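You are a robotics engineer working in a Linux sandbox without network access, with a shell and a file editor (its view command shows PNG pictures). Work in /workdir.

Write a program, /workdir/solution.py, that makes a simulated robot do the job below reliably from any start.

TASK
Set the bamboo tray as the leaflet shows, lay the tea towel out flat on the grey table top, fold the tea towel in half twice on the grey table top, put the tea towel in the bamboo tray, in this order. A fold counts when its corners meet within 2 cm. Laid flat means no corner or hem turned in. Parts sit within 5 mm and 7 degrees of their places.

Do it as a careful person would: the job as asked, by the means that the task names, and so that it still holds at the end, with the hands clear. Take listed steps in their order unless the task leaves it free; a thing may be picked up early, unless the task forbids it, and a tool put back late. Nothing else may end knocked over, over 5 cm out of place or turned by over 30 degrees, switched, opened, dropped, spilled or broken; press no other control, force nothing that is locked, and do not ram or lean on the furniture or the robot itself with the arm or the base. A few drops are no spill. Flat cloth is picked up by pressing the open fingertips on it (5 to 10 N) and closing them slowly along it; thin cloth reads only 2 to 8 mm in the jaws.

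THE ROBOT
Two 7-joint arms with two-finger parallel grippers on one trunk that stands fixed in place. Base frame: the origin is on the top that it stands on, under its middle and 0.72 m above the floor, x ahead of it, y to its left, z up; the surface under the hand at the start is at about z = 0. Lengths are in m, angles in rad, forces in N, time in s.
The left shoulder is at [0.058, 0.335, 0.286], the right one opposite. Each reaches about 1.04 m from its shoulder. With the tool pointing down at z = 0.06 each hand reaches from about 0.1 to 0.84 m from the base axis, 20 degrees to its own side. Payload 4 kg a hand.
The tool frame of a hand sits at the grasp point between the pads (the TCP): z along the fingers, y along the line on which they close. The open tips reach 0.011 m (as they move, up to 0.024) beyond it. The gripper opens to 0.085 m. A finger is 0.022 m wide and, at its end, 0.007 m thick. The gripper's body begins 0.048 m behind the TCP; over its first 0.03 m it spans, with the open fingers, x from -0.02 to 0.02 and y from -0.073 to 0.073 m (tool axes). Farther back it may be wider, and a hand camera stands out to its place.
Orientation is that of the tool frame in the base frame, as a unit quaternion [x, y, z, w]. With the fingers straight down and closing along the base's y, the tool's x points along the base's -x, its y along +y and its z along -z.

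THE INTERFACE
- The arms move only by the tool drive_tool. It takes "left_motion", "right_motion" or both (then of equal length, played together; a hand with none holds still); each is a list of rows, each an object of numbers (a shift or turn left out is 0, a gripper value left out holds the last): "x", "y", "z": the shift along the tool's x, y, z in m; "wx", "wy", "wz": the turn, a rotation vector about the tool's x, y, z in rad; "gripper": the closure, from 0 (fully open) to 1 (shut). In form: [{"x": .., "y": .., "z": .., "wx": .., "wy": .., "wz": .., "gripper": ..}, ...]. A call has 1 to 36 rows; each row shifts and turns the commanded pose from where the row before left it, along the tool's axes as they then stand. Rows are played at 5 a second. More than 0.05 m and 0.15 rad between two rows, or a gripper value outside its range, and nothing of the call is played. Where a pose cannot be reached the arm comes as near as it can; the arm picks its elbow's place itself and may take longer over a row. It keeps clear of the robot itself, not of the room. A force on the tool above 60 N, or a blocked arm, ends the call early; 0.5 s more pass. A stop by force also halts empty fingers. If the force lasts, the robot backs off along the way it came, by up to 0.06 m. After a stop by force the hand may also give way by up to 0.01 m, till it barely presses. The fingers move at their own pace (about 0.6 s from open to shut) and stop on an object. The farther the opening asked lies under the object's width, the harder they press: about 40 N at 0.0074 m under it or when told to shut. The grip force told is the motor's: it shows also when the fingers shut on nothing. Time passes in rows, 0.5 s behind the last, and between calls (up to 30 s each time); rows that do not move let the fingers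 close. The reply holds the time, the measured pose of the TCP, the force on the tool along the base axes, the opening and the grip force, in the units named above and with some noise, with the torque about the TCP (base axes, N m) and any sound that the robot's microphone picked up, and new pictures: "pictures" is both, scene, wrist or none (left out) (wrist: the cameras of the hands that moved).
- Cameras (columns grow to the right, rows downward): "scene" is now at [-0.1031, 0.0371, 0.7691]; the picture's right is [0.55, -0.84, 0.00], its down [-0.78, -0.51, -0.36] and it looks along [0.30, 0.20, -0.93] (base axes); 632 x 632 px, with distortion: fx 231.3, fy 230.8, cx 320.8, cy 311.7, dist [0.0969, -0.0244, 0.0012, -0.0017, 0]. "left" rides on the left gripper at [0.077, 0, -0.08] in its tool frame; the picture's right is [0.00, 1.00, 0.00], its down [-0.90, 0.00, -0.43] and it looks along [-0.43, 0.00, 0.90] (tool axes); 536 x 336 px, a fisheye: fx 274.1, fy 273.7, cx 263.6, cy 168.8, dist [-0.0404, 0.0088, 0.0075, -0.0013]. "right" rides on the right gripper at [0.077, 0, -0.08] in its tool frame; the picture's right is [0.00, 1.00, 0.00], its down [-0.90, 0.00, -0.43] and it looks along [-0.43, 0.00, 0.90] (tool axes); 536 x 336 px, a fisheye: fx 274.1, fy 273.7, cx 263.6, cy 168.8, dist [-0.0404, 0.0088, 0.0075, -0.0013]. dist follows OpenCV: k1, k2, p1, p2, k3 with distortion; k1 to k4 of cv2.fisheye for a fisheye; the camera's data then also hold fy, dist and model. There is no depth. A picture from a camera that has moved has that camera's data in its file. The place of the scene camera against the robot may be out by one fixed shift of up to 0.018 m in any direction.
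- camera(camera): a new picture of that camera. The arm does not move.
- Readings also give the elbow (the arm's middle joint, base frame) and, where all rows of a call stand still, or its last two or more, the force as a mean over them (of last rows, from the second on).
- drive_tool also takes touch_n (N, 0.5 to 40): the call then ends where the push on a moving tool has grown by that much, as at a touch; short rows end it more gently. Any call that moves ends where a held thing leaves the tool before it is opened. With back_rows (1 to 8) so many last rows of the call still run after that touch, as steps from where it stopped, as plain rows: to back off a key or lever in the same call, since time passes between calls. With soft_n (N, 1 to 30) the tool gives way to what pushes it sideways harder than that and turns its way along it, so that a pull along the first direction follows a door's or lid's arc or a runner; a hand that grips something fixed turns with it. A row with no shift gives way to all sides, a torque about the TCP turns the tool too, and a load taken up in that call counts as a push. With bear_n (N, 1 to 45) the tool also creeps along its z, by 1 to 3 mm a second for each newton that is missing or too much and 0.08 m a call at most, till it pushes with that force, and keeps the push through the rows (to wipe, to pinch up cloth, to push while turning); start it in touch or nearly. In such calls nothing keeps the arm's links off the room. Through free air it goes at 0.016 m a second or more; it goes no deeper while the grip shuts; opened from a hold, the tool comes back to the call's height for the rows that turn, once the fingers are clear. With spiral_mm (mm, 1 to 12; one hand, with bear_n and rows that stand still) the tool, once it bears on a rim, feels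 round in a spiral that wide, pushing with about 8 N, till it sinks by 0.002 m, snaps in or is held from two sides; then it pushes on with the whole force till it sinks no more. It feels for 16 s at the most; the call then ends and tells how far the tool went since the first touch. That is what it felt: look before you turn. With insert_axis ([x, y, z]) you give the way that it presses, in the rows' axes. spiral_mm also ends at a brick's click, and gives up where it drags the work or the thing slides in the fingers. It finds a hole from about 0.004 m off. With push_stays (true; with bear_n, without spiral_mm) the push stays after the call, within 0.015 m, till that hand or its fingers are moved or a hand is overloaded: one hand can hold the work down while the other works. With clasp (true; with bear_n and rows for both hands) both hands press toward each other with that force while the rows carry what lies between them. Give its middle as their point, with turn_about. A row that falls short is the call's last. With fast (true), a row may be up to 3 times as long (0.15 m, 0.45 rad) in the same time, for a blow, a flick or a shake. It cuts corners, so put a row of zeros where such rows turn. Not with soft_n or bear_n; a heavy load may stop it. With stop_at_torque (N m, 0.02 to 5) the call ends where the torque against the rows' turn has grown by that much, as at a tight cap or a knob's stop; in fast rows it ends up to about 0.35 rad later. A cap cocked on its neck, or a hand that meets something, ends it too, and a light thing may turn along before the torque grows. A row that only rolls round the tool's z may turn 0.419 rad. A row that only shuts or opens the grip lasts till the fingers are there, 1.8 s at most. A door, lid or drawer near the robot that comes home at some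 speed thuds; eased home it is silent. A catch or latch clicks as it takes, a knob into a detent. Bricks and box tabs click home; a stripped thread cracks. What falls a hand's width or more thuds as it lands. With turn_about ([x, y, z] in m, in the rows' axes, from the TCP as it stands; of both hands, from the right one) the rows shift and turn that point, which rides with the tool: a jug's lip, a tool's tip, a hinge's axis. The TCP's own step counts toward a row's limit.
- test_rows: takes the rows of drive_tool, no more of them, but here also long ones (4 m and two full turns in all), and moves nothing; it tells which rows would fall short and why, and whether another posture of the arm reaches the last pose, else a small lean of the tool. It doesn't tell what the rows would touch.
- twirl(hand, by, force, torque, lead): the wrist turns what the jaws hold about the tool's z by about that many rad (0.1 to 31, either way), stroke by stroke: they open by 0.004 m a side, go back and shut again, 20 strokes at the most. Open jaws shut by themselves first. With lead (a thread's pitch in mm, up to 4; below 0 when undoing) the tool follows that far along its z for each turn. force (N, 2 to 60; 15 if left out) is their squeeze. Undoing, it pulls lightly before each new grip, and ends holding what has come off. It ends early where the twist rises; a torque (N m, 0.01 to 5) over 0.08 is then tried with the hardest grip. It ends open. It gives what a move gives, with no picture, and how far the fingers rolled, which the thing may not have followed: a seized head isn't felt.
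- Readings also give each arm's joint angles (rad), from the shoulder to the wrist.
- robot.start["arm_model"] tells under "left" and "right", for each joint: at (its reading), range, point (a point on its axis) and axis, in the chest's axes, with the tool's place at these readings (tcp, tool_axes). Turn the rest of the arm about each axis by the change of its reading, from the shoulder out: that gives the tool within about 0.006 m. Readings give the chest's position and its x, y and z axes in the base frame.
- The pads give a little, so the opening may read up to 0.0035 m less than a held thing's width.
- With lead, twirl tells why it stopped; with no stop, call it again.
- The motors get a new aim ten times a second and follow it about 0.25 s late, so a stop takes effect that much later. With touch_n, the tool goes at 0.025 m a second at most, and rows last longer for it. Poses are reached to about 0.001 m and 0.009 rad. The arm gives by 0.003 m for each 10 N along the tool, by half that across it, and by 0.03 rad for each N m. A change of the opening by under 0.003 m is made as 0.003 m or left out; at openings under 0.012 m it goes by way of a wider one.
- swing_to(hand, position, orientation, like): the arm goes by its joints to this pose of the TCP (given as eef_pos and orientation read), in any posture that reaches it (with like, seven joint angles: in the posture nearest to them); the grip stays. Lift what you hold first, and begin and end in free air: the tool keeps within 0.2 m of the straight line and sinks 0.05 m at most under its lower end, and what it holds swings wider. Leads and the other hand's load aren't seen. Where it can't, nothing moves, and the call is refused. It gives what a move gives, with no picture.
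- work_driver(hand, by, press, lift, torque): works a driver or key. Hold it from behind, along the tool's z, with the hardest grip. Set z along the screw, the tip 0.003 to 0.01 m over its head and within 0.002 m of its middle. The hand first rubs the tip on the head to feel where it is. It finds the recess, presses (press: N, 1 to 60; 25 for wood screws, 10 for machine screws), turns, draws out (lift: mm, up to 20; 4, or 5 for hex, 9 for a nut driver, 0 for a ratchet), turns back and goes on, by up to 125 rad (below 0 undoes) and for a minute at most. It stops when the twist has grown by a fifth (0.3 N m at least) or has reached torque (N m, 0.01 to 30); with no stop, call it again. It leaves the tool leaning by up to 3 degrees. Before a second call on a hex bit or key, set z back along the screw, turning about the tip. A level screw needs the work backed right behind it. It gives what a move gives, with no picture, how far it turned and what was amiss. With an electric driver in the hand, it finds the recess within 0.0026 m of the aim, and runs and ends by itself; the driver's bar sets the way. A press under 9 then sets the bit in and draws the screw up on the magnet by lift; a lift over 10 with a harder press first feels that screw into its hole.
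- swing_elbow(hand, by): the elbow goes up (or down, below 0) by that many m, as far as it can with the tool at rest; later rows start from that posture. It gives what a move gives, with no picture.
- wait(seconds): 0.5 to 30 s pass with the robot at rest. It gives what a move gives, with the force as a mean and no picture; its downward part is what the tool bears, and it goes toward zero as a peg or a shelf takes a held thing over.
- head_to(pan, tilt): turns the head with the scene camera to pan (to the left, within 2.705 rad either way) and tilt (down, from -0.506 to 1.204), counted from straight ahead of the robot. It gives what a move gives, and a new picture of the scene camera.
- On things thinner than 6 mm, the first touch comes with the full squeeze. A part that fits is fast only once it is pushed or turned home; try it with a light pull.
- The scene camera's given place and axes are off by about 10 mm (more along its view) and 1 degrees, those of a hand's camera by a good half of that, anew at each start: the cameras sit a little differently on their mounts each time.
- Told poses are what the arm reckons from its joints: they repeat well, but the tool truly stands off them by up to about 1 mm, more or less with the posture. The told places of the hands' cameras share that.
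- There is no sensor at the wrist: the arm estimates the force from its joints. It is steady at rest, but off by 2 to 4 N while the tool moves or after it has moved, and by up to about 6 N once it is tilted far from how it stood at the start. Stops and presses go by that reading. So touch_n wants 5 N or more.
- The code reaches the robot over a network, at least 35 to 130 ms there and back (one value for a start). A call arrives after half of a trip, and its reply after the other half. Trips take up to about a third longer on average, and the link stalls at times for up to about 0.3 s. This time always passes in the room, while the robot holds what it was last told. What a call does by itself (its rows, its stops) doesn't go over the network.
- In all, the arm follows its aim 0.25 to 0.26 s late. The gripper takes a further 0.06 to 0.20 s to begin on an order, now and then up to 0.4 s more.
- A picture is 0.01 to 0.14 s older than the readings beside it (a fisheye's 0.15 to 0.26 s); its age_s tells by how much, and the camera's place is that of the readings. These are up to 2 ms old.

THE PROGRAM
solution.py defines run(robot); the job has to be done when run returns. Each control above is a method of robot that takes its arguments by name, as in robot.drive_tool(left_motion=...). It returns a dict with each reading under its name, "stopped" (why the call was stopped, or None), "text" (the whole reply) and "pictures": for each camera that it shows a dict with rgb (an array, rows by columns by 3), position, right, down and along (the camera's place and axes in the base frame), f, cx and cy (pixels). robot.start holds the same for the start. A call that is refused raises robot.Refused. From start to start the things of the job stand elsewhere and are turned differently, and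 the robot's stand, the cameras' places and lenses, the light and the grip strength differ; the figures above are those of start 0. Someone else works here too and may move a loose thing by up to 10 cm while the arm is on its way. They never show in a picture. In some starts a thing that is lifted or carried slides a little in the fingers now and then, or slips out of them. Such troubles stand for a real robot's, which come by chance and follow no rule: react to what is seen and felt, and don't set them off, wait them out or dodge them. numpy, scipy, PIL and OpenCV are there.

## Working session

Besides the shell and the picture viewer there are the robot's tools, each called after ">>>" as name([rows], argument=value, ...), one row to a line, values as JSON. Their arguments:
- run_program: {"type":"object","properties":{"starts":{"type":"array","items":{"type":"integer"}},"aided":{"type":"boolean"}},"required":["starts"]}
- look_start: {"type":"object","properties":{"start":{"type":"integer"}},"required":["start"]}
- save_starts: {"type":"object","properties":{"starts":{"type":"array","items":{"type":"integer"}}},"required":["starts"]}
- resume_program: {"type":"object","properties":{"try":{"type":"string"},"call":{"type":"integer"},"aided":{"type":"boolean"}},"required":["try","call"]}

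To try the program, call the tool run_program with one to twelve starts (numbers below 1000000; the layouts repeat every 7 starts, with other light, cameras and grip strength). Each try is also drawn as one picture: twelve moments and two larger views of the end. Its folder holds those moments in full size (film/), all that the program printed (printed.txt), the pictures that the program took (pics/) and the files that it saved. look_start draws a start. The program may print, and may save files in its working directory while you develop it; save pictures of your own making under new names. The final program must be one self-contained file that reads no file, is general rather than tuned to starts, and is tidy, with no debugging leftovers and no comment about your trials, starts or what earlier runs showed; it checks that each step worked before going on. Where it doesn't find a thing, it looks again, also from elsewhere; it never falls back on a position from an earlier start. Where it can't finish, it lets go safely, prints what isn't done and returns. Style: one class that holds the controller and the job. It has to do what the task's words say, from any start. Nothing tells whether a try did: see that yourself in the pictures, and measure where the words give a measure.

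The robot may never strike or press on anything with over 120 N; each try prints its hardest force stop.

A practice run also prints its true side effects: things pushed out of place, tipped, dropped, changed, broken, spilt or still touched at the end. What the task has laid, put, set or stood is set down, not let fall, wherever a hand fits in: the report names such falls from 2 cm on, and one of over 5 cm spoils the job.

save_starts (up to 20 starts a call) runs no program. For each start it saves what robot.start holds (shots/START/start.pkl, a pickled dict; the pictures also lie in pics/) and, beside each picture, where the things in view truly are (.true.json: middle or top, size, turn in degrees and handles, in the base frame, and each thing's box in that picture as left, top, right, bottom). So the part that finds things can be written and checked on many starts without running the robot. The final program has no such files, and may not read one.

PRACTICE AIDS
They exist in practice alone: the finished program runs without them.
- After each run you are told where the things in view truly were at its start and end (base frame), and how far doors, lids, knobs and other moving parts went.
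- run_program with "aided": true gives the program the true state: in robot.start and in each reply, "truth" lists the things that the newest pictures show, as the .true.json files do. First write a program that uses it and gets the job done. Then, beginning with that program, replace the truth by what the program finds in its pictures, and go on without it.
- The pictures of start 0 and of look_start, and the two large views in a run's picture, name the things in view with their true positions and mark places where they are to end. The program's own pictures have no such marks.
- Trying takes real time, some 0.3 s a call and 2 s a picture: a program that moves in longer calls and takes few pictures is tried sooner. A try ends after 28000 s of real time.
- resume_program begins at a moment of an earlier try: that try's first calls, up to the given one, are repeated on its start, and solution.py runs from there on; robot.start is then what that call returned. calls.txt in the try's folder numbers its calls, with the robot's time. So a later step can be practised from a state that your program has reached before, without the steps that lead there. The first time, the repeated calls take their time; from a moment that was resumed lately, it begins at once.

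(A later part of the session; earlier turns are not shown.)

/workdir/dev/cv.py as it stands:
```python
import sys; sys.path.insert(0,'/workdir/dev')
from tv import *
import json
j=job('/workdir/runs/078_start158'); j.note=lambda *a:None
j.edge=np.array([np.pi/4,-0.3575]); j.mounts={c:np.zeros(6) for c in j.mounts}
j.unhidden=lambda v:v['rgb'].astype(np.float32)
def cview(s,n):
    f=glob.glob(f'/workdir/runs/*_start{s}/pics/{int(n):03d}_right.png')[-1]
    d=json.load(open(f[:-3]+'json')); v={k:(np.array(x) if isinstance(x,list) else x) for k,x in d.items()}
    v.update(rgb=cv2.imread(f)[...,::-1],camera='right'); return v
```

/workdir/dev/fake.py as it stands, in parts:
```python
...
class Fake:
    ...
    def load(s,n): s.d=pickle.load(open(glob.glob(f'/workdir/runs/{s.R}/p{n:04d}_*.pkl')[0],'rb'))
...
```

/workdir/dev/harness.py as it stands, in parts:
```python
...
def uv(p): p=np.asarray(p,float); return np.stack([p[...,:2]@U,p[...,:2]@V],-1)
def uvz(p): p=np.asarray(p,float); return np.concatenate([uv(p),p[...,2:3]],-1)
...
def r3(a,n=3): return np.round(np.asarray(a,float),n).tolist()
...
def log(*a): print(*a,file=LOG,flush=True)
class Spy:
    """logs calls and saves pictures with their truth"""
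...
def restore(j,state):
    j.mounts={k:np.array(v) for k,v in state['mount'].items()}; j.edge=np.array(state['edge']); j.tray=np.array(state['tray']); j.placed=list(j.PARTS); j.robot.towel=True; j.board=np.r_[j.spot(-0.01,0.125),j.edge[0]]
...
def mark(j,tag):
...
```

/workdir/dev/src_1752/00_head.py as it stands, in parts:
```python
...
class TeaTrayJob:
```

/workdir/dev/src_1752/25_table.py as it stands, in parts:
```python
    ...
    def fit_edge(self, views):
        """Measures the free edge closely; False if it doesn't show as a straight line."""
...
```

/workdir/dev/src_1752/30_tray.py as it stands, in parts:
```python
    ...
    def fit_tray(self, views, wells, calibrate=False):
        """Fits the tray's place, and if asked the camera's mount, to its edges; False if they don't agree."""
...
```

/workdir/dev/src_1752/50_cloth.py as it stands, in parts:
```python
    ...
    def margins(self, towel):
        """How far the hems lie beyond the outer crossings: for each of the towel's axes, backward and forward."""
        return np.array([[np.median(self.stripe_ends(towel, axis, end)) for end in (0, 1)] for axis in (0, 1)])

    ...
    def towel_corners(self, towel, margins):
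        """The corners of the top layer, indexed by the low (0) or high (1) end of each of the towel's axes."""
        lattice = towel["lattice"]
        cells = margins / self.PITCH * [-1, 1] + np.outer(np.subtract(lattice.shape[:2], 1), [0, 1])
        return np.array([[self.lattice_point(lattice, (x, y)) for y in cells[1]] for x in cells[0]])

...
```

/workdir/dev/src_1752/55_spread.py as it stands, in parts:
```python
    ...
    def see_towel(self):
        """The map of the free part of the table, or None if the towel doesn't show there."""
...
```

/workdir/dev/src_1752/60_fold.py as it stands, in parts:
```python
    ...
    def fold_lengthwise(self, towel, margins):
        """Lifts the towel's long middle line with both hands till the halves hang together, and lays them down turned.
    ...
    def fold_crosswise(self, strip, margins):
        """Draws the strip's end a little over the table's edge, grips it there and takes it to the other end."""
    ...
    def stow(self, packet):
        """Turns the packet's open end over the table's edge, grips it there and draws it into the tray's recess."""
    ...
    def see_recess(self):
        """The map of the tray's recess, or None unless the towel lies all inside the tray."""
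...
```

```bash
cd /workdir; cat dev/mkres.py; cat dev/harness.py; cat mk.sh; sed -n 1,72p src/30_tray.py; ls runs/083_start193/pics | grep png | head -12 | tr '\n' ' '; sed -n 276,300p runs/083_start193/calls.txt | tr '\n' ';'
```

```text
# mkres.py body.py: experiment that restores the state of whichever known run it is resumed in
import sys,glob,pickle,numpy as np
S={}
for R in sorted(glob.glob('/workdir/runs/*_start*')):
    if R.split('/')[-1] not in open('/workdir/dev/resumes.txt').read().split(): continue
    fs=sorted(glob.glob(R+'/p0*.pkl')); d=pickle.load(open(fs[-1],'rb'))
    sc=[f for f in fs if 'scene' in f][0]; key=round(float(pickle.load(open(sc,'rb'))['pic']['f']),3)
    S[key]=dict(mount={k:np.round(v,5).tolist() for k,v in d['mount'].items()},edge=None if d['edge'] is None else np.round(d['edge'],5).tolist(),tray=np.round(d['tray'],5).tolist())
print('STATES=',S)
print('''def begin(robot):
    r=Spy(robot); j=r.job=TeaTrayJob(r); f=round(float(robot.camera(camera='scene')['pictures']['scene']['f']),3); restore(j,STATES[f]); return r,j''')
print(open(sys.argv[1]).read())

import pickle, time
U=np.array([1,1])/2**.5; V=np.array([-1,1])/2**.5
def uv(p): p=np.asarray(p,float); return np.stack([p[...,:2]@U,p[...,:2]@V],-1)
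def uvz(p): p=np.asarray(p,float); return np.concatenate([uv(p),p[...,2:3]],-1)
def xy(u,v): return u*U+v*V
def Y(a): return np.radians(a+45)
def P(u,v,z,yaw,lean=0,toward=0): return TeaTrayJob.pose(xy(u,v),z,Y(yaw),np.radians(lean)*TeaTrayJob.heading(Y(toward)))
def r3(a,n=3): return np.round(np.asarray(a,float),n).tolist()
LOG=open('log.txt','w')
def log(*a): print(*a,file=LOG,flush=True)
class Spy:
    """logs calls and saves pictures with their truth"""
    def __init__(s,robot):
        s._r=robot; s.Refused=robot.Refused; s.n=0; s.truth={t['name']:t for t in robot.start.get('truth',[])}; s.last=robot.start
        s.start=dict(robot.start); s.start.setdefault('arm_model',ARM); s.job=None; s.t0=time.time()
        pickle.dump(s.start,open('start.pkl','wb'))
    def __getattr__(s,name):
        f=getattr(s._r,name)
        def g(**k):
            s.n+=1
            try: r=f(**k)
            except s.Refused as e: log(s.n,name,'REFUSED',e); raise
            if r.get('pictures'):
                s.truth={t['name']:t for t in r.get('truth',[])}
                for c,pic in r['pictures'].items():
                    pickle.dump(dict(pic=pic,cam=c,truth=r.get('truth'),state={k:v for k,v in s.last.items() if k not in('pictures','truth','arm_model','text')},mount={k:v.copy() for k,v in s.job.mounts.items()},edge=s.job.edge,tray=s.job.tray),open(f'p{s.n:04d}_{c}.pkl','wb'))
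                t=s.truth.get('tea towel')
                log(s.n,name,k.get('camera'),*(['towel',r3(uvz(t['own_corners'])),t['lies_open'],t['top_z']] if t and s.towel else []))
            if 'left_eef_pos' in r and name!='test_rows':
                s.last=r
                hs=[h for h in HANDS if h+'_motion' in k or k.get('hand')==h]
                if name!='camera':
                  log(s.n,name,'t%.0f/%.0f'%(r['time_s'],time.time()-s.t0),{a:b for a,b in k.items() if 'motion' not in a and a not in('position','orientation','like','hand')} or '',
                    *[f"{h[0]}{r3(uvz(r[h+'_eef_pos']),4)} w{r[h+'_width']} F{r[h+'_wrist_force']} q{r3(r[h+'_joint angles'],1)}" for h in hs],(r['stopped'] or '')[:150],
                    *[l[:140] for l in r['text'].split('\n') if ('sound' in l or 'short' in l or 'heard' in l or 'spiral' in l)])
            return r
        return g
    towel=False
ARM={'left': {'at': [-0.3831, 0.41539, 0.44942, 1.47061, -0.18186, 1.29748, -2.29197], 'range': [[-3.05433, 3.05433], [-2.19911, 2.19911], [-3.05433, 3.05433], [0.03491, 2.53073], [-3.05433, 3.05433], [-2.04204, 2.04204], [-3.05433, 3.05433]], 'point': [[0.06, 0.33, -0.1283], [0.058, 0.335, 0.0], [0.1343, 0.3726, 0.1925], [0.2176, 0.4, 0.3839], [0.3547, 0.5462, 0.3265], [0.4223, 0.6226, 0.2979], [0.4222, 0.6226, 0.1304]], 'axis': [[0.0, 0.0, -1.0], [-0.3738, 0.9275, 0.0], [0.3743, 0.1508, 0.915], [-0.7054, 0.6868, 0.1753], [0.6364, 0.7226, -0.2701], [-0.7502, 0.6612, 0.0013], [-0.0011, 0.0007, -1.0]], 'slides': [False, False, False, False, False, False, False], 'tcp': [0.4221, 0.6227, -0.0116], 'tool_axes': [[-1.0, 0.0012, 0.0011], [0.0012, 1.0, 0.0007], [-0.0011, 0.0007, -1.0]]}, 'right': {'at': [0.89989, 0.48293, 0.01361, 1.36886, -0.00628, 1.2877, 2.25531], 'range': [[-3.05433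, 3.05433], [-2.19911, 2.19911], [-3.05433, 3.05433], [0.03491, 2.53073], [-3.05433, 3.05433], [-2.04204, 2.04204], [-3.05433, 3.05433]], 'point': [[0.06, -0.33, -0.1283], [0.0642, -0.3333, 0.0], [0.1299, -0.2608, 0.1864], [0.1857, -0.1803, 0.3726], [0.3075, -0.0211, 0.3148], [0.3717, 0.0578, 0.2855], [0.3718, 0.0582, 0.118]], 'axis': [[0.0, 0.0, 1.0], [-0.7832, 0.6217, 0.0], [-0.2887, -0.3637, -0.8857], [-0.7757, 0.6311, -0.0063], [-0.6078, -0.7442, 0.2772], [-0.7746, 0.6325, -0.0003], [-0.0017, -0.0016, 1.0]], 'slides': [False, False, False, False, False, False, False], 'tcp': [0.3721, 0.0584, -0.024], 'tool_axes': [[-1.0, 0.0002, -0.0017], [0.0002, 1.0, 0.0016], [0.0017, 0.0016, -1.0]]}}
def tw(r,cam='scene'):
    r.towel=True; r.camera(camera=cam); t=r.truth.get('tea towel')
    return None if t is None else np.array(t['own_corners'])
def look(j,h):
    j.robot.towel=True; j.state=j.robot.wait(seconds=0.5); j.robot.camera(camera=h)
def pinch(j,ps,op=0.04,force=7):
    j.follow({h:[np.r_[p[:2],0.07,p[3:]],np.r_[p[:2],0.034,p[3:]]] for h,p in ps.items()},opening=op)
    for h,p in ps.items():
        j.move(h,np.r_[p[:2],0.01,p[3:]],step=0.004,touch_n=5)
        j.drive({h:[dict(gripper=float(g)) for g in np.linspace(j.closure(op),1,6)[1:]]+[{}]},bear_n=force)
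def cp(j,h,c,i,k,m,along=0.02,inw=0.015,flip=False):
    """pinch pose at corner i, hem toward k, other hem toward m"""
    a=c[k,:2]-c[i,:2]; a/=np.linalg.norm(a); b=np.array([-a[1],a[0]]); b*=np.sign(b@(c[m,:2]-c[i,:2]))
    yaw=j.bearing(a if a@U>0 else -a)
    return j.reachable(h,j.pose(c[i,:2]+along*a+inw*b,0.025,yaw))
def hp(j,h,corner,a,body,along=0.02,inw=0.013,pref=0):
    """pinch pose: corner, hem direction a, a point on the body side"""
    a=a[:2]/np.linalg.norm(a[:2]); b=np.array([-a[1],a[0]]); b*=np.sign(b@(body[:2]-corner[:2]))
    yaw=j.bearing(a)+(np.pi if h=='left' else 0)*0+pref
    return j.reachable(h,j.pose(corner[:2]+along*a+inw*b,0.025,yaw))
def lay(j,drop,vend,uc=0.305,travel=None):
    L,R=HANDS; r=j.robot; a,b=j.here(L),j.here(R); d=a[:2]-b[:2]; span=np.linalg.norm(d); rot=j.wrap(Y(0)-j.bearing(d))
    yl,yr=a[3]+rot,b[3]+rot; v0=vend-(travel or drop+0.06)
    def at(v,z,span): return {L:j.reachable(L,j.pose(xy(uc+span/2,v),z,yl)),R:j.reachable(R,j.pose(xy(uc-span/2,v),z,yr))}
    def go(ps,**k): return j.follow({h:[p[h] for p in ps] for h in HANDS},**k)
    go([{L:j.raised(a,0.08),R:j.raised(b,0.08)},at(v0,drop+0.04,span-0.01)])
    go([at(v0,drop+0.04,span+0.1)],step=0.002,touch_n=5)
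    span=np.linalg.norm(j.here(L)[:2]-j.here(R)[:2])-0.006; log('span',span); tw(r)
    go([at(v0+0.03,drop+0.01,span),at(v0+0.3*(vend-v0),0.85*drop,span),at(v0+0.7*(vend-v0),0.4*drop,span),at(vend,0.034,span)],step=0.03)
    tw(r); j.set_opening([L,R],0.04)
    j.follow({L:[j.raised(j.here(L),0.06),P(0.55,-0.08,0.25,0)],R:[j.raised(j.here(R),0.06),P(0.3,-0.13,0.3,0)]},opening=0.085)
    look(j,R); return tw(r)
def pinch2(j,ps,op=0.024,force=8):
    j.follow({h:[np.r_[p[:2],0.07,p[3:]],np.r_[p[:2],0.036,p[3:]]] for h,p in ps.items()},opening=op)
    j.follow({h:[np.r_[p[:2],0.029,p[3:]]] for h,p in ps.items()},step=0.004,touch_n=5)
    j.drive({h:[{},{},{}]+[dict(gripper=float(g)) for g in np.linspace(j.closure(op),1,5)[1:]]+[{}] for h in ps},bear_n=force)
    if min(j.width(h) for h in ps)<0.0006: raise SystemExit('missed')
def tc(j,h):
    look(j,h); return np.array(j.robot.truth['tea towel']['own_corners'])
def fold(j,ends,H,lean,zend=0.034):
    S={h:j.here(h) for h in ends}; ways={}
    for h,e in ends.items():
        s=S[h]; d=e-s[:2]; n=d/np.linalg.norm(d)
        ways[h]=[j.reachable(h,j.pose(s[:2]+d*t,zend+H*z,s[3],-n*np.radians(lean)*k)) for t,z,k in [(0.1,0.25,0),(0.3,0.8,0),(0.5,1,0.3),(0.75,0.75,0.7),(0.93,0.3,1),(1,0,1)]]
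    j.follow(ways,step=0.02); tw(j.robot)
    j.set_opening(list(ends),0.025,2)
    j.follow({h:[j.here(h)+np.r_[-0.045*j.tool_axes(j.here(h))[:,2],0,0,0]] for h in ends},step=0.02)
def lay3(j,drop,end,way,travel):
    """lays along table yaw `way`, the hands' middle ending at end (u,v)"""
    L,R=HANDS; r=j.robot; a,b=j.here(L),j.here(R); d=a[:2]-b[:2]; span=np.linalg.norm(d)
    n=j.heading(Y(way)); t=j.heading(Y(90 if way==0 else 0)); rot=j.wrap(j.bearing(t)-j.bearing(d)); yl,yr=a[3]+rot,b[3]+rot; e=xy(*end)
    def at(k,z,span): c=e-n*travel*(1-k); return {L:j.reachable(L,j.pose(c+t*span/2,z,yl)),R:j.reachable(R,j.pose(c-t*span/2,z,yr))}
    def go(ps,**k): return j.follow({h:[p[h] for p in ps] for h in HANDS},**k)
    go([{L:j.raised(a,0.08),R:j.raised(b,0.08)},at(0.4,drop+0.04,span-0.01),at(0,drop+0.04,span-0.01)])
    go([at(0,drop+0.04,span+0.1)],step=0.002,touch_n=5)
    span=np.linalg.norm(j.here(L)[:2]-j.here(R)[:2])-0.006; log('span',span); tw(r)
    go([at(0.1,drop+0.01,span),at(0.3,0.85*drop,span),at(0.5,0.63*drop,span),at(0.7,0.4*drop,span),at(1,0.034,span)],step=0.03)
    j.set_opening([L,R],0.04)
    j.follow({h:[j.raised(j.here(h),0.08)] for h in HANDS})
    return tw(r)
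def restore(j,state):
    j.mounts={k:np.array(v) for k,v in state['mount'].items()}; j.edge=np.array(state['edge']); j.tray=np.array(state['tray']); j.placed=list(j.PARTS); j.robot.towel=True; j.board=np.r_[j.spot(-0.01,0.125),j.edge[0]]
def rep(j,tag):
    t=j.robot.truth.get('tea towel')
    if not t: log('NOTE REP',tag,'unseen'); return
    c=uvz(t['own_corners']); d=lambda a,b:np.linalg.norm(c[a]-c[b])
    s=' '.join(f"{a}{b}:{(c[b]-c[a])[0]*1e3:.0f}/{(c[b]-c[a])[1]*1e3:.0f}|{d(a,b)*1e3:.0f}" for a in range(4) for b in range(a+1,4) if d(a,b)<0.12)
    log('NOTE REP',tag,j.robot.n,s,'z',np.round(c[:,2]*1e3).astype(int).tolist(),t['lies_open'],t['top_z'])
def stage(j,tag,ends):
    out=[]
    for h in HANDS:
        v=j.look(h); t=j.towel_map(v,j.here(h)[:2],0.16,0.006); d=uv(t['dots']); e=ends[h]
        d=d[(np.abs(np.abs(d[:,1]-e[1])-0.06)<0.025)]; out.append(h[0]+str(np.sort(np.round((d[:,0]-e[0])*1e3).astype(int)).tolist()))
    c=uvz(j.robot.truth['tea towel']['own_corners']); k={h:np.argsort(np.abs(c[:,1]-ends[h][1]))[:2] for h in HANDS}
    log('NOTE',tag,j.robot.n,*out,*[h[0]+str(np.round((c[np.sort(k[h])]-np.r_[ends[h],0])*1e3).astype(int).tolist()) for h in HANDS])
def dogs(j,t):
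    c=np.array(j.robot.truth['tea towel']['own_corners']); I=j.towel_corners(t,j.margins(t)).reshape(4,2); ax=j.towel_axes(t); out={}
    for i,s in zip(I,np.array([[-1,-1],[-1,1],[1,-1],[1,1]])):
        k=np.linalg.norm(c[:,:2]-i,axis=1).argmin(); d=s@ax/2**.5
        out[int(k)]=dict(c=i,d=d,tip=(i-c[k,:2])@d,side=(i-c[k,:2])@j.turned(d,np.pi/2),z=c[k,2],g=any(np.linalg.norm(h-i)<0.09 for h in getattr(j,"held",[])))
    return out
def dtxt(D): return ' '.join(f"{k}{'*' if D[k]['g'] else ':'}{D[k]['tip']*1e3:.0f}/{D[k]['side']*1e3:.0f}/z{D[k]['z']*1e3:.0f}" for k in sorted(D))
rng=np.random.default_rng(int(time.time()*1e6)%2**31)
END=[1e9]
def mark(j,tag):
    r=j.robot; r.towel=True
    if 'tea towel' not in r.truth: log('NOTE X',tag,r.n); return
    if tag in('SEEN','IRONED'):
        t=sys._getframe(2).f_locals['towel']
        if t is None or not j.lies_open(t): log('NOTE X shut',r.n,r.truth['tea towel']['lies_open'])
        else: h,c=j.turned_in(t); log('NOTE X',dict(SEEN='open',IRONED='iron')[tag],r.n,dtxt(dogs(j,t)),'seen %.0f/%.0f'%(h*1e3,c.max()*1e3),'R'*int(j.lies_ready(t)))
        if j.state['time_s']>END[0] and not j.lies_ready(t): raise RuntimeError('time')
        return
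    if tag.startswith('SUB'):
        if tag[-1]!='1': return
        r.camera(camera='scene')
    rep(j,tag)
import sys
#!/bin/bash
# mk.sh [experiment.py]: builds solution.py from src (with the dev harness if an experiment is given)
cd /workdir
cat src/[0-8]*.py > dev/job.py
if [ -n "$1" ]; then cat dev/job.py dev/harness.py "$1" > solution.py; else python3 dev/final.py; fi
python3 -m py_compile solution.py && date

    # ------------------------------------------------------------------ the tray

    def on_tray(self, points, tray=None):
        tray = self.tray if tray is None else tray
        return tray[:2] + self.turned(points, tray[2])

    def spot_tray(self, view):
        """Finds the tray roughly by its colour, and its end with the wells by their shade."""
        points = self.grid(np.array([0.65, 0.3]), 0.55, 0.003)
        warmth = self.warmth(self.sample(view, self.lifted(points, 0.012)))
        for least in (0.15, 0.09, 0.05):
            tray = self.best_rectangle(warmth - np.nanpercentile(warmth, 30) > least, points, self.TRAY)
            if tray is not None:
                break
        else:
            return False

        def likeness(candidate):
            if self.tray is not None:
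                return np.cos(candidate[2] - self.tray[2])
            return sum(self.ring_scores([view], self.on_tray(well, candidate), 0.012, self.BLOCK, [radius])[1].max()
                       for well, radius in zip(self.WELLS, self.WELL_RADII))

        self.tray = max((tray, tray + [0, 0, np.pi]), key=likeness)
        return True

    def tray_edges(self, view, reach, wells):
        """Edges of the tray's outline and of the given wells: tray points, normals, camera rays and weights."""
        position, axes = self.camera_frame(view)
        eye = self.turned(position[:2] - self.tray[:2], -self.tray[2])
        features = []
        for normal in self.heading(np.arange(4) * np.pi / 2):
            side = normal * self.TRAY + np.outer(np.linspace(-0.9, 0.9, 25), self.turned(normal, np.pi / 2) * self.TRAY)
            top = np.where(side[:, 1] > 0.07, self.BLOCK, self.RIM) * ((eye - side) @ normal < 0)
            features.append((side, top, np.tile(normal, (25, 1)), lambda colours: -self.warmth(colours), 0.15))
        circle = self.heading(np.arange(40) * np.pi / 20)
        for well in wells:
            features.append((self.WELLS[well] + self.WELL_RADII[well] * circle, self.BLOCK, circle, self.brightness, 1))
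        edges = []
        for points, z, normals, shade, weight in features:
            found, clear = self.edge_points(view, shade, self.lifted(self.on_tray(points), z),
                                            self.turned(normals, self.tray[2]), reach)
            weights = weight / np.linalg.norm(found - position, axis=1)
            edges.append(np.column_stack([self.lifted(points, z), normals, (found - position) @ axes, weights])[clear])
        return np.split(np.vstack(edges), [3, 5, 8], axis=1)

    def fit_tray(self, views, wells, calibrate=False):
        """Fits the tray's place, and if asked the camera's mount, to its edges; False if they don't agree."""
        camera = views[0]["camera"]

        def misses(values, edges):
            parts = []
            for view, (points, normals, rays, weights) in zip(views, edges):
                position, axes = self.camera_frame(view, values[3:] if calibrate else None)
                rays = rays @ axes.T
                found = position[:2] + rays[:, :2] * (points[:, 2:] - position[2]) / rays[:, 2:]
                offsets = self.turned(found - values[:2], -values[2]) - points[:, :2]
                parts.append((offsets * normals).sum(1) * weights[:, 0])
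            return np.concatenate(parts + [0.05 * values[3:]])

        for reach in (0.025, 0.012, 0.006, 0.004, 0.003):
            edges = [self.tray_edges(view, reach, wells if reach < 0.01 else ()) for view in views]
            if sum(len(points) for points, *_ in edges) < 25 * len(views):
                return False
            fit = least_squares(misses, np.r_[self.tray, self.mounts[camera] if calibrate else []], args=(edges,),
                                loss="soft_l1", f_scale=reach / 5)
            self.tray = fit.x[:3]
            if calibrate:
                self.mounts[camera] = fit.x[3:]
        return np.median(np.abs(fit.fun)) < 0.003

000_left.png 000_right.png 000_scene.png 002_scene.png 007_right.png 011_right.png 014_right.png 018_right.png 021_right.png 025_right.png 030_left.png 034_left.png 276 481.6 s drive_tool;277 482.6 s wait;278 482.7 s camera;279 484.9 s drive_tool;280 492.1 s drive_tool;281 493.6 s drive_tool;282 497.4 s drive_tool;283 498.1 s drive_tool;284 500.5 s drive_tool;285 505.2 s drive_tool;286 506.8 s wait;287 508.3 s drive_tool;288 511.4 s drive_tool;289 512.9 s wait;290 516.1 s drive_tool;291 517.9 s drive_tool;292 519.6 s drive_tool;293 521.4 s drive_tool;294 522.6 s drive_tool;295 526.4 s drive_tool;296 527.6 s drive_tool;297 530.7 s drive_tool;298 531.8 s wait;299 531.8 s camera;300 535.4 s drive_tool;
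```

```bash
cd /workdir; cat > dev/recal.py <<'E'
from cv import *
def vw(f):
    d=json.load(open(f[:-3]+'json')); v={k:(np.array(x) if isinstance(x,list) else x) for k,x in d.items()}
    v.update(rgb=cv2.imread(f)[...,::-1],camera=f[:-4].split('_')[-1]); return v
def recal(R):
    j.mounts={c:np.zeros(6) for c in j.mounts}; j.tray=np.array([0.56,0.338,np.pi/4]); j.edge=np.array([np.pi/4,-0.3575])
    rs=sorted(glob.glob(R+'/pics/*_right.png'))[1:]; ls=sorted(glob.glob(R+'/pics/*_left.png'))[1:]
    ok=[j.fit_tray([vw(f) for f in rs[1:6]],range(4),calibrate=True), j.fit_tray([vw(f) for f in ls[1:7]],range(4),calibrate=True), j.fit_edge([vw(f) for f in rs[6:8]])]
    return ok,dict(mount={k:np.round(v,5).tolist() for k,v in j.mounts.items()},edge=np.round(j.edge,5).tolist(),tray=np.round(j.tray,5).tolist())
if __name__=='__main__':
    S={}
    for R in sorted(glob.glob('/workdir/runs/083_start*')):
        ok,s=recal(R); S[int(R[-3:])]=s; print(R[-3:],ok,s['edge'],s['tray'])
    json.dump(S,open('/workdir/dev/states83.json','w'))
E
cd dev; timeout 200 python3 recal.py; cd ..; python3 - <<'E'
import json
S=json.load(open('/workdir/dev/states83.json'))
open('/workdir/dev/exp193.tpl','w').write('STATE=%r\n'%S['193']+'''
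def run(robot):
    r=Spy(robot); j=r.job=TeaTrayJob(r); restore(j,STATE); j.CREASE=np.array(@CREASE@)
    towel=j.see_towel(); (near,far),(back,front)=margins=j.margins(towel)
    c=np.array(r.truth['tea towel']['own_corners']); log('NOTE X true',r3(uvz(c)),'est',r3(uv(j.towel_corners(towel,margins).reshape(4,2))))
    j.fold_lengthwise(towel,margins); strip,margins=j.see_towel(),np.array([[front,back],[near,far]]); j.mark('FOLD1')
    if @FULL@:
        j.fold_crosswise(strip,margins); packet=j.see_towel(); j.mark('FOLD2'); j.stow(packet); j.see_recess(); j.mark('STOWED')
    print(''.join(l for l in open('log.txt') if 'NOTE X' in l or 'NOTE REP' in l))
''')
E
cat > dev/mk193.sh <<'E'
#!/bin/bash
cd /workdir; sed "s/@CREASE@/$1/; s/@FULL@/$2/" dev/exp193.tpl > dev/exp.py && ./mk.sh dev/exp.py
E
chmod +x dev/mk193.sh; dev/mk193.sh "[[0.028,0.145],[0.329,0.1465]]" True; grep -n "def mark\|def note" -A4 src/*.py dev/harness.py | head -30; sed -n 272,278p runs/083_start193/calls.txt
```

```text
182 [np.True_, np.True_, np.True_] [0.78714, -0.36245] [0.56045, 0.33869, 0.78498]
183 [np.True_, np.True_, np.True_] [0.78506, -0.35978] [0.56007, 0.33676, 0.78416]
184 [np.True_, np.True_, np.True_] [0.786, -0.36184] [0.56119, 0.3376, 0.78442]
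185 [np.True_, np.True_, np.True_] [0.78283, -0.3599] [0.56155, 0.33792, 0.78506]
186 [np.True_, np.True_, np.True_] [0.78305, -0.36063] [0.55993, 0.33672, 0.7834]
187 [np.True_, np.True_, np.True_] [0.78457, -0.362] [0.56166, 0.33898, 0.78541]
188 [np.True_, np.True_, np.True_] [0.78642, -0.3613] [0.56006, 0.33846, 0.78611]
189 [np.True_, np.True_, np.True_] [0.78486, -0.36054] [0.56135, 0.33797, 0.78463]
190 [np.True_, np.True_, np.True_] [0.78607, -0.3606] [0.55996, 0.33854, 0.78582]
191 [np.True_, np.True_, np.True_] [0.78528, -0.36134] [0.55963, 0.3369, 0.78325]
192 [np.True_, np.True_, np.True_] [0.78592, -0.36204] [0.56165, 0.33857, 0.78918]
193 [np.True_, np.True_, np.True_] [0.78538, -0.36105] [0.56064, 0.33765, 0.78393]
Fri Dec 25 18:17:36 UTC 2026
src/35_rings.py:262:    def note(self, *a):
src/35_rings.py-263-        if a[0] == 'held': self.held = a[1]; return
src/35_rings.py-264-        log('NOTE', *[x if isinstance(x, str) else r3(x, 4) for x in a])
src/35_rings.py-265-
src/35_rings.py:266:    def mark(self, tag):
src/35_rings.py-267-        mark(self, tag)
--
dev/harness.py:125:def mark(j,tag):
dev/harness.py-126-    r=j.robot; r.towel=True
dev/harness.py-127-    if 'tea towel' not in r.truth: log('NOTE X',tag,r.n); return
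dev/harness.py-128-    if tag in('SEEN','IRONED'):
dev/harness.py-129-        t=sys._getframe(2).f_locals['towel']
272 472.5 s drive_tool
273 476.2 s drive_tool
274 477.5 s drive_tool
275 478.7 s drive_tool
276 481.6 s drive_tool
277 482.6 s wait
278 482.7 s camera
```

>>> resume_program(try="083_start193", call=277, aided=true)

```text
start 193: the program ran to its end; ended at 653 s after 86 calls; force stops 0; side effects: none; picture: runs/084_start193/film.png
truly, at the start (base frame, m): brewing cup middle [0.408, 0.124, 0.037], turned 40.0 degrees; steel infuser middle [0.286, 0.02, 0.032], turned 40.0 degrees; china lid middle [0.408, 0.016, 0.021], turned 40.0 degrees; tasting bowl middle [0.339, -0.042, 0.027], turned 40.0 degrees; sample jar middle [0.471, 0.065, 0.032], turned 40.0 degrees; sand timer middle [0.344, 0.076, 0.042], turned 40.0 degrees; tea towel middle [0.588, 0.655, 0.017], its own corners [[0.648, 0.542, 0.001], [0.746, 0.611, 0.001], [0.558, 0.821, 0.001], [0.446, 0.727, 0.001]], 43% lying open; grey table top top [0.235, 0.289, 0.0], turned -135.0 degrees; bamboo tray top [0.589, 0.309, 0.006], turned 45.0 degrees; short parts board middle [0.373, 0.041, 0.003], turned 40.0 degrees; bamboo tray middle [0.56, 0.338, 0.012], turned 45.0 degrees; tasting leaflet middle [0.189, 0.62, 0.133], turned 41.0 degrees
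truly, at the end (base frame, m): brewing cup middle [0.413, 0.353, 0.037], turned 74.0 degrees; steel infuser middle [0.413, 0.353, 0.052], turned 89.0 degrees; china lid middle [0.414, 0.354, 0.086], turned 68.0 degrees; tasting bowl middle [0.469, 0.41, 0.027], turned 101.0 degrees; sample jar middle [0.517, 0.457, 0.032], turned 76.0 degrees; sand timer middle [0.554, 0.495, 0.042], turned 83.0 degrees; tea towel middle [0.572, 0.308, 0.012], its own corners [[0.552, 0.202, 0.015], [0.545, 0.201, 0.009], [0.55, 0.202, 0.008], [0.537, 0.215, 0.007]], 27% lying open; grey table top top [0.235, 0.289, 0.0], turned -135.0 degrees; bamboo tray top [0.589, 0.309, 0.006], turned 45.0 degrees; bamboo tray middle [0.56, 0.338, 0.012], turned 45.0 degrees; tasting leaflet middle [0.189, 0.62, 0.133], turned 41.0 degrees
NOTE X true [[0.109, -0.266, 0.001], [0.126, 0.011, 0.011], [0.483, 0.006, 0.007], [0.46, -0.267, 0.004]] est [[0.112, -0.264], [0.125, 0.017], [0.463, -0.268], [0.483, 0.009]]
NOTE REP SUB brush1 14 01:-7/-1|14 23:9/-1|10 z [1, 13, 4, 1] 0.36 0.088
NOTE REP FOLD1 26 01:1/-4|12 23:17/1|18 z [1, 12, 6, 1] 0.52 0.016
NOTE REP SUB held1 46 01:0/24|24 02:-10/33|46 03:6/33|48 12:-10/8|31 13:6/9|33 23:16/1|17 z [35, 32, 4, 1] 0.25 0.042
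NOTE REP SUB open1 48 01:3/11|16 02:-6/5|28 03:9/6|32 12:-9/-6|20 13:6/-5|21 23:16/1|16 z [31, 20, 4, 1] 0.26 0.042
NOTE REP SUB comb1 50 01:-1/3|9 02:-7/-7|14 03:9/-6|16 12:-6/-10|12 13:11/-9|14 23:16/1|16 z [12, 4, 2, 1] 0.26 0.042
NOTE REP FOLD2 56 01:-1/3|9 02:-8/-8|14 03:10/-6|15 12:-6/-11|12 13:11/-8|14 23:18/2|18 z [11, 3, 2, 1] 0.26 0.042
NOTE REP TURNED 70 01:-1/-2|8 02:3/7|11 03:-14/7|19 12:4/9|10 13:-13/9|17 23:-17/0|17 z [4, -4, -4, -7] 0.27 0.039
NOTE REP STOWED 86 01:-6/4|9 02:-1/1|7 03:-1/20|21 12:4/-3|5 13:4/16|16 23:0/18|18 z [15, 9, 8, 7] 0.27 0.044
```

```bash
cd /workdir; dev/mk193.sh "[[0.028,0.145],[0.329,0.1505]]" False
```

```text
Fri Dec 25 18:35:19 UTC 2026
```

>>> resume_program(try="083_start193", call=277, aided=true)

```text
start 193: the program ran to its end; ended at 540 s after 26 calls; force stops 0; side effects: none; picture: runs/085_start193/film.png
truly, at the start (base frame, m): brewing cup middle [0.408, 0.124, 0.037], turned 40.0 degrees; steel infuser middle [0.286, 0.02, 0.032], turned 40.0 degrees; china lid middle [0.408, 0.016, 0.021], turned 40.0 degrees; tasting bowl middle [0.339, -0.042, 0.027], turned 40.0 degrees; sample jar middle [0.471, 0.065, 0.032], turned 40.0 degrees; sand timer middle [0.344, 0.076, 0.042], turned 40.0 degrees; tea towel middle [0.588, 0.655, 0.017], its own corners [[0.648, 0.542, 0.001], [0.746, 0.611, 0.001], [0.558, 0.821, 0.001], [0.446, 0.727, 0.001]], 43% lying open; grey table top top [0.235, 0.289, 0.0], turned -135.0 degrees; bamboo tray top [0.589, 0.309, 0.006], turned 45.0 degrees; short parts board middle [0.373, 0.041, 0.003], turned 40.0 degrees; bamboo tray middle [0.56, 0.338, 0.012], turned 45.0 degrees; tasting leaflet middle [0.189, 0.62, 0.133], turned 41.0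 degrees
truly, at the end (base frame, m): brewing cup middle [0.413, 0.353, 0.037], turned 74.0 degrees; steel infuser middle [0.413, 0.353, 0.052], turned 89.0 degrees; china lid middle [0.414, 0.354, 0.086], turned 68.0 degrees; tasting bowl middle [0.469, 0.41, 0.027], turned 101.0 degrees; sample jar middle [0.517, 0.457, 0.032], turned 76.0 degrees; sand timer middle [0.554, 0.495, 0.042], turned 83.0 degrees; tea towel middle [0.361, 0.122, 0.002], its own corners [[0.459, -0.053, 0.001], [0.443, -0.046, 0.015], [0.2, 0.219, 0.001], [0.189, 0.18, 0.001]], 52% lying open; grey table top top [0.235, 0.289, 0.0], turned -135.0 degrees; bamboo tray top [0.589, 0.309, 0.006], turned 45.0 degrees; bamboo tray middle [0.56, 0.338, 0.012], turned 45.0 degrees; tasting leaflet middle [0.189, 0.62, 0.133], turned 41.0 degrees
NOTE X true [[0.109, -0.266, 0.001], [0.126, 0.011, 0.011], [0.483, 0.006, 0.007], [0.46, -0.267, 0.004]] est [[0.112, -0.263], [0.125, 0.017], [0.464, -0.267], [0.484, 0.009]]
NOTE REP SUB brush1 14 01:-20/18|29 23:-35/-24|43 z [1, 11, 5, 1] 0.36 0.084
NOTE REP FOLD1 26 01:-6/16|22 23:-35/-20|41 z [1, 15, 1, 1] 0.52 0.015
```

```bash
cd /workdir; dev/mk193.sh "[[0.028,0.145],[0.329,0.143]]" False
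```

```text
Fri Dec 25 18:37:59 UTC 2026
```

>>> resume_program(try="083_start193", call=277, aided=true)

```text
start 193: the program ran to its end; ended at 535 s after 26 calls; force stops 0; side effects: none; picture: runs/086_start193/film.png
truly, at the start (base frame, m): brewing cup middle [0.408, 0.124, 0.037], turned 40.0 degrees; steel infuser middle [0.286, 0.02, 0.032], turned 40.0 degrees; china lid middle [0.408, 0.016, 0.021], turned 40.0 degrees; tasting bowl middle [0.339, -0.042, 0.027], turned 40.0 degrees; sample jar middle [0.471, 0.065, 0.032], turned 40.0 degrees; sand timer middle [0.344, 0.076, 0.042], turned 40.0 degrees; tea towel middle [0.588, 0.655, 0.017], its own corners [[0.648, 0.542, 0.001], [0.746, 0.611, 0.001], [0.558, 0.821, 0.001], [0.446, 0.727, 0.001]], 43% lying open; grey table top top [0.235, 0.289, 0.0], turned -135.0 degrees; bamboo tray top [0.589, 0.309, 0.006], turned 45.0 degrees; short parts board middle [0.373, 0.041, 0.003], turned 40.0 degrees; bamboo tray middle [0.56, 0.338, 0.012], turned 45.0 degrees; tasting leaflet middle [0.189, 0.62, 0.133], turned 41.0 degrees
truly, at the end (base frame, m): brewing cup middle [0.413, 0.353, 0.037], turned 74.0 degrees; steel infuser middle [0.413, 0.353, 0.052], turned 89.0 degrees; china lid middle [0.414, 0.354, 0.086], turned 68.0 degrees; tasting bowl middle [0.469, 0.41, 0.027], turned 101.0 degrees; sample jar middle [0.517, 0.457, 0.032], turned 76.0 degrees; sand timer middle [0.554, 0.495, 0.042], turned 83.0 degrees; tea towel middle [0.363, 0.124, 0.003], its own corners [[0.449, -0.048, 0.001], [0.45, -0.049, 0.013], [0.193, 0.199, 0.007], [0.201, 0.209, 0.001]], 52% lying open; grey table top top [0.235, 0.289, 0.0], turned -135.0 degrees; bamboo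 tray top [0.589, 0.309, 0.006], turned 45.0 degrees; bamboo tray middle [0.56, 0.338, 0.012], turned 45.0 degrees; tasting leaflet middle [0.189, 0.62, 0.133], turned 41.0 degrees
NOTE X true [[0.109, -0.266, 0.001], [0.126, 0.011, 0.011], [0.483, 0.006, 0.007], [0.46, -0.267, 0.004]] est [[0.112, -0.263], [0.125, 0.017], [0.464, -0.267], [0.484, 0.009]]
NOTE REP SUB brush1 14 01:-6/-1|14 23:8/-1|9 z [1, 13, 4, 1] 0.37 0.088
NOTE REP FOLD1 26 01:0/-1|12 23:13/1|14 z [1, 13, 7, 1] 0.52 0.016
```

```bash
cd /workdir; dev/mk193.sh "[[0.028,0.145],[0.324,0.1435]]" False
```

```text
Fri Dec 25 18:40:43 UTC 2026
```

>>> resume_program(try="083_start193", call=277, aided=true)

```text
start 193: the program ran to its end; ended at 536 s after 26 calls; force stops 0; side effects: none; picture: runs/087_start193/film.png
truly, at the start (base frame, m): brewing cup middle [0.408, 0.124, 0.037], turned 40.0 degrees; steel infuser middle [0.286, 0.02, 0.032], turned 40.0 degrees; china lid middle [0.408, 0.016, 0.021], turned 40.0 degrees; tasting bowl middle [0.339, -0.042, 0.027], turned 40.0 degrees; sample jar middle [0.471, 0.065, 0.032], turned 40.0 degrees; sand timer middle [0.344, 0.076, 0.042], turned 40.0 degrees; tea towel middle [0.588, 0.655, 0.017], its own corners [[0.648, 0.542, 0.001], [0.746, 0.611, 0.001], [0.558, 0.821, 0.001], [0.446, 0.727, 0.001]], 43% lying open; grey table top top [0.235, 0.289, 0.0], turned -135.0 degrees; bamboo tray top [0.589, 0.309, 0.006], turned 45.0 degrees; short parts board middle [0.373, 0.041, 0.003], turned 40.0 degrees; bamboo tray middle [0.56, 0.338, 0.012], turned 45.0 degrees; tasting leaflet middle [0.189, 0.62, 0.133], turned 41.0 degrees
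truly, at the end (base frame, m): brewing cup middle [0.413, 0.353, 0.037], turned 74.0 degrees; steel infuser middle [0.413, 0.353, 0.052], turned 89.0 degrees; china lid middle [0.414, 0.354, 0.086], turned 68.0 degrees; tasting bowl middle [0.469, 0.41, 0.027], turned 101.0 degrees; sample jar middle [0.517, 0.457, 0.032], turned 76.0 degrees; sand timer middle [0.554, 0.495, 0.042], turned 83.0 degrees; tea towel middle [0.36, 0.127, 0.003], its own corners [[0.445, -0.047, 0.001], [0.446, -0.047, 0.013], [0.19, 0.203, 0.007], [0.198, 0.213, 0.001]], 52% lying open; grey table top top [0.235, 0.289, 0.0], turned -135.0 degrees; bamboo tray top [0.589, 0.309, 0.006], turned 45.0 degrees; bamboo tray middle [0.56, 0.338, 0.012], turned 45.0 degrees; tasting leaflet middle [0.189, 0.62, 0.133], turned 41.0 degrees
NOTE X true [[0.109, -0.266, 0.001], [0.126, 0.011, 0.011], [0.483, 0.006, 0.007], [0.46, -0.267, 0.004]] est [[0.112, -0.263], [0.125, 0.017], [0.464, -0.267], [0.484, 0.009]]
NOTE REP SUB brush1 14 01:-8/1|15 23:11/-1|12 z [1, 14, 4, 1] 0.37 0.087
NOTE REP FOLD1 26 01:1/-1|12 23:13/1|14 z [1, 13, 7, 1] 0.52 0.018
```

```bash
cd /workdir; grep -n "def slide" -A24 src/*.py | cut -d- -f2- ; python3 - <<'E'
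import re,glob,numpy as np
rows=[]
for R in sorted(glob.glob('/workdir/runs/07[078]_start*')+glob.glob('/workdir/runs/084*')):
    log=open(R+'/log.txt').read(); d={}
    for k,s in re.findall(r'REP (FOLD2|TURNED|STOWED) \d+ (.*?) z',log):
        p={a:(int(b),int(c)) for a,b,c in re.findall(r'(\d\d):(-?\d+)/(-?\d+)',s)}
        if len(p)<6: continue
        c=np.array([p['01'],p['02'],p['03']],float)
        d[k]={'FOLD2':c,'TURNED':-c,'STOWED':np.c_[c[:,1],-c[:,0]]}[k]
    z=re.findall(r'REP FOLD2 .* z \[(.*?)\]',log)
    if len(d)==3 and np.argmax(eval('['+z[-1]+']'))==0 and np.abs(d['FOLD2']).max()<20:
        rows.append([d[k].ravel() for k in('FOLD2','TURNED','STOWED')]); print(R[-12:],*[np.array(x,int) for x in rows[-1]])
r=np.array(rows); print(r.mean(0).round(1)); print(r.std(0).round(1)); print(np.diff(r,axis=1).mean(0).round(1)); print(np.diff(r,axis=1).std(0).round(1))
E
```

```text
src/40_board.py:4:    def slide(self, start, way, force):
5-        """Sets the right hand's open fingertips on something flat and takes it along through the way's poses."""
6-        self.move("right", self.raised(start, 0.1), self.raised(start, 0.04), opening=0.085)
7-        self.move("right", start, step=0.004, touch_n=5)
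8-        self.drive({"right": [{}, {}]}, bear_n=force)
9-        z = self.here("right")[2]
10-        self.move("right", *(self.pose(pose, z, pose[3]) for pose in way), step=0.02, bear_n=force)
11-        self.rise("right", 0.07)
12-
13-    def find_board(self, expected):
14-        """The middle and turn of the empty board, which is darker and browner than the table."""
15-        for distance, turn in ((0.25, -1.4), (0.33, -0.6), (0.33, 0.6)):
16-            target = self.spot(max(self.on_table(expected)[0], 0.12), 0.14)
17-            view = self.look_at("right", self.lifted(target, 0), distance, self.edge[0] + turn)
18-            points = self.grid(target, 0.36, 0.002)
19-            colours = self.sample(view, self.lifted(points, self.FLOOR))
20-            warmth = self.warmth(colours) - self.warmth(self.table_colour(view))
21-            board = self.best_rectangle((warmth > 0.045) & (warmth < 0.16), points, self.BOARD)
22-            if board is not None:
23-                return np.r_[board[:2], self.edge[0] + self.wrap(2 * (board[2] - self.edge[0])) / 2]
24-        raise RuntimeError("the parts board was not found")
25-
26-    def move_board(self, goal):
27-        """Slides the board to the goal (x, y, yaw), by its end that is farther from the robot."""
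28-        for _ in range(4):
070_start139 [ 0  6  1 11  4 11] [ 2  6  4 13  8  7] [ 6  7  6 16 11 15]
070_start140 [-2  4 -3  0  6 -2] [ 1  4  0  0 10 -3] [ 4  6  4  5 12  2]
070_start141 [-3  0 -1  3  7  0] [-1  0  3  3 10  0] [ 1  3  6  7 12  4]
070_start142 [-1  2  0  4  7  3] [ 3  3  4  6 11  2] [ 5  4  6  8 12  5]
070_start143 [-4 -1 -3 -1  2 -6] [-2 -1  0  0  6 -6] [ 0  1  2  4  8 -1]
070_start144 [-5  5 -9 -2 -1 -2] [ 0  6 -5 -1  6  0] [ 2  8 -2  5  6  4]
077_start147 [-6  6 -6  4  0  4] [-1  6 -2  5  6  4] [2 6 1 7 7 6]
077_start149 [-8 -4 -8 -1 -2 -5] [-5 -4 -4  0  1 -4] [-1  1 -1  6  5  1]
077_start152 [-3  1  0  8  6  6] [ 1  2  4 10 11  5] [ 4  4  8 14 13  8]
077_start153 [-10  -3  -8   2  -4  -1] [-4 -1 -2  5  2  2] [-2 -1 -1  8  3  4]
077_start154 [-2  2 -1  4  7  0] [ 1  1  4  4 11  0] [ 3  4  7  8 11  4]
077_start156 [-1  1  0  6  6  2] [ 1  1  4  6 11  4] [ 3  3  6  9 12  5]
077_start157 [0 1 1 1 6 0] [ 1  0  4 -2  8 -2] [4 4 4 7 9 6]
078_start158 [-10  -1  -8   1  -1  -4] [-8 -1 -6  3  1 -3] [-5  2 -4  6  2  1]
078_start159 [-6 -1 -2  2 -1 -4] [-2 -1  1  3  4 -3] [1 2 4 8 5 2]
078_start160 [-2  1 -5 -1  3 -3] [ 0  1 -3  0  6 -2] [-1  2 -2  6  7  3]
078_start161 [-2  1 -4 -1  3 -6] [ 1  0  1 -1  8 -6] [ 3  1  1  3  8 -1]
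078_start162 [-1  2 -1  1  4  0] [0 3 1 2 7 1] [1 3 1 4 8 4]
078_start163 [-2  2 -1  6  7  3] [ 4  4  6  7 15  2] [ 4  4  8 12 15  8]
078_start164 [ 2  4 -1  1  6 -1] [3 4 0 3 8 0] [ 6  6  3  7 10  4]
078_start167 [ 1  5 -1  4  3  1] [3 6 2 5 7 3] [ 7  7  6  8 11  5]
078_start168 [ 0  7 -1  7  8  6] [ 6  8  4  8 13  8] [ 7  8  6 11 14 10]
078_start169 [-1  1 -1  4  2  1] [2 1 1 5 6 0] [4 2 1 8 6 4]
084_start193 [-1  3 -8 -8 10 -6] [ 1  2 -3 -7 14 -7] [ 4  6  1  1 20  1]
[[-2.8  1.8 -2.9  2.3  3.7 -0.1]
 [ 0.3  2.1  0.8  3.2  7.9  0.1]
 [ 2.6  3.9  3.   7.4  9.5  4.3]]
[[3.1 2.7 3.2 3.8 3.6 4.2]
 [2.9 2.9 3.3 4.2 3.7 3.9]
 [2.9 2.4 3.4 3.3 4.  3.4]]
[[3.1 0.2 3.7 0.9 4.2 0.2]
 [2.3 1.8 2.2 4.2 1.5 4.2]]
[[1.6 0.8 1.4 1.1 1.5 1.5]
 [1.2 1.4 1.3 1.8 1.4 1.9]]
```

```bash
cd /workdir; grep -E "^(6[0-9]|70) " runs/084_start193/log.txt | cut -c1-220; for s in 158 160 165; do grep -B9 "NOTE stow" runs/078_start$s/log.txt | grep bear_n | tail -1 | cut -c1-200; done; sed -n '/def follow(/,/def rise/p' src/10_motion.py; sed -n '/def reachable/,/^$/p' src/10_motion.py
```

```text
60 drive_tool t595/219  l[0.6807, -0.0213, 0.3309] w0.0851 F[0.9, -1.9, -1.7] q[-0.7, 0.4, -0.7, 1.3, 0.3, 1.5, -0.7] 
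61 drive_tool t600/222  r[0.3429, -0.1017, 0.0417] w0.0851 F[-0.8, 0.2, 0.3] q[1.2, 0.9, 0.2, 1.4, -0.2, 0.9, -1.8] 
62 drive_tool t602/227 {'touch_n': 5} r[0.3441, -0.1027, 0.0161] w0.0851 F[-1.1, 0.1, 2.7] q[1.2, 0.9, 0.2, 1.4, -0.2, 0.8, -1.8] stopped in row 9 (right hand): the force on the tool changed by as much as was asked; the 
63 drive_tool t603/229 {'bear_n': 4} r[0.3434, -0.1025, 0.0162] w0.0851 F[-0.1, 0.8, 2.7] q[1.2, 0.9, 0.2, 1.4, -0.2, 0.8, -1.8] 
64 drive_tool t611/252 {'bear_n': 4} r[0.2773, -0.2538, 0.0153] w0.0858 F[-1.5, 2.3, 3.1] q[0.5, 0.9, -0.6, 1.8, 0.7, 0.7, 0.6] 
65 drive_tool t613/258 {'bear_n': 4} r[0.2697, -0.3014, 0.0153] w0.0858 F[-0.9, 1.6, 4.4] q[0.3, 0.9, -0.7, 1.8, 0.8, 0.7, 1.0] 
66 drive_tool t614/261  r[0.2696, -0.3023, 0.0666] w0.0851 F[-1.2, -0.6, 0.1] q[0.3, 0.8, -0.7, 1.8, 0.7, 0.8, 1.0] 
67 drive_tool t616/262  r[0.2693, -0.3019, 0.151] w0.0851 F[-1.3, 1.2, -0.2] q[0.2, 0.7, -0.8, 1.7, 0.6, 1.0, 1.1] 
68 drive_tool t619/265  r[0.3528, -0.161, 0.4032] w0.0851 F[-1.0, 1.6, -0.4] q[0.9, 0.7, -0.4, 0.6, 0.3, 1.9, -0.3] 
69 wait t620/265 {'seconds': 0.5} 
70 camera right towel [[0.33, -0.389, 0.004], [0.329, -0.391, -0.004], [0.332, -0.382, -0.004], [0.315, -0.382, -0.007]] 0.27 0.039
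325 drive_tool t588/858 {'bear_n': 4} r[0.2715, -0.2966, 0.0153] w0.0856 F[-2.1, 0.6, 4.5] q[0.3, 0.9, -0.7, 1.8, 0.8, 0.7, 1.0] 
365 drive_tool t691/1001 {'bear_n': 4} r[0.2704, -0.2988, 0.015] w0.0852 F[-0.9, 1.8, 4.6] q[0.3, 0.9, -0.7, 1.8, 0.8, 0.7, 0.9] 
351 drive_tool t679/990 {'bear_n': 4} r[0.2704, -0.2974, 0.0148] w0.0853 F[-1.5, 5.8, 4.1] q[0.2, 1.0, -1.0, 1.8, 1.1, 0.9, 0.7] 
    def follow(self, ways, step=0.04, opening=None, gradually=False, **options):
        """Takes each hand in ways through its poses, in step with the other, by at most step a row."""
        paths = {hand: self.unwound(hand, poses) for hand, poses in ways.items()}
        legs = np.diff(list(paths.values()), axis=1)
        needed = np.maximum(np.linalg.norm(legs[..., :3], axis=-1) / step,
                            np.linalg.norm(legs[..., 3:], axis=-1) / min(0.13, 4 * step))
        counts = np.maximum(1, np.ceil(needed.max(0))).astype(int)
        rows = {}
        for hand, path in paths.items():
            poses = [path[0]]
            for start, end, count in zip(path, path[1:], counts):
                poses.extend(np.linspace(start, end, count + 1)[1:])
            rows[hand] = []
            for start, end in zip(poses, poses[1:]):
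                axes = self.tool_axes(start)
                turn = Rotation.from_matrix(axes.T @ self.tool_axes(end)).as_rotvec()
                values = np.r_[axes.T @ (end - start)[:3], turn].tolist()
                rows[hand].append(dict(zip(("x", "y", "z", "wx", "wy", "wz"), values)))
            if opening is not None:
                widths = np.linspace(self.width(hand), opening, len(poses) if gradually else 2)[1:]
                for row, width in zip(rows[hand], widths):
                    row["gripper"] = self.closure(width)
        return self.drive(rows, **options)

    def move(self, hand, *poses, **options):
        return self.follow({hand: poses}, **options)

    def miss(self, hand, pose):
        return np.linalg.norm(self.here(hand)[:3] - pose[:3])

    def swing(self, hand, pose):
        """Goes to a pose in free air by the joints, which also brings the elbow up."""
        joints = self.posture(hand, pose)
        if joints is None:
            return False
        try:
            self.state = self.robot.swing_to(
                hand=hand, position=pose[:3].tolist(), like=joints.tolist(),
                orientation=Rotation.from_matrix(self.tool_axes(pose)).as_quat().tolist())
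        except self.robot.Refused:
            return False
        return self.miss(hand, pose) < 0.01

    @staticmethod
    def closure(opening):
        return float(np.clip(1 - opening / 0.085, 0, 1))

    def set_opening(self, hands, opening, rows=1):
        """Opens or shuts the fingers, the more slowly the more rows it is spread over."""
        motion = {hand: [{"gripper": self.closure(width)}
                         for width in np.linspace(self.width(hand), opening, rows + 1)[1:]] for hand in hands}
        self.drive(motion)

    def reachable(self, hand, pose, level=False):
        """The pose, leaned as little as the arm needs to reach it; if level, both fingertips stay equally high."""
        away = self.heading(self.bearing(pose[:2] - self.foot(hand)))
        if np.linalg.norm(pose[:2] - self.foot(hand)) < 0.35:
            away = -away
        if level:
            away = self.heading(pose[3]) * np.sign(away @ self.heading(pose[3]))
        for lean in np.arange(0, 0.3 if level else 1.1, 0.04):
            leaned = pose + np.r_[0, 0, 0, 0, lean * away]
            if self.posture(hand, leaned) is not None:
                return leaned
        return pose
```

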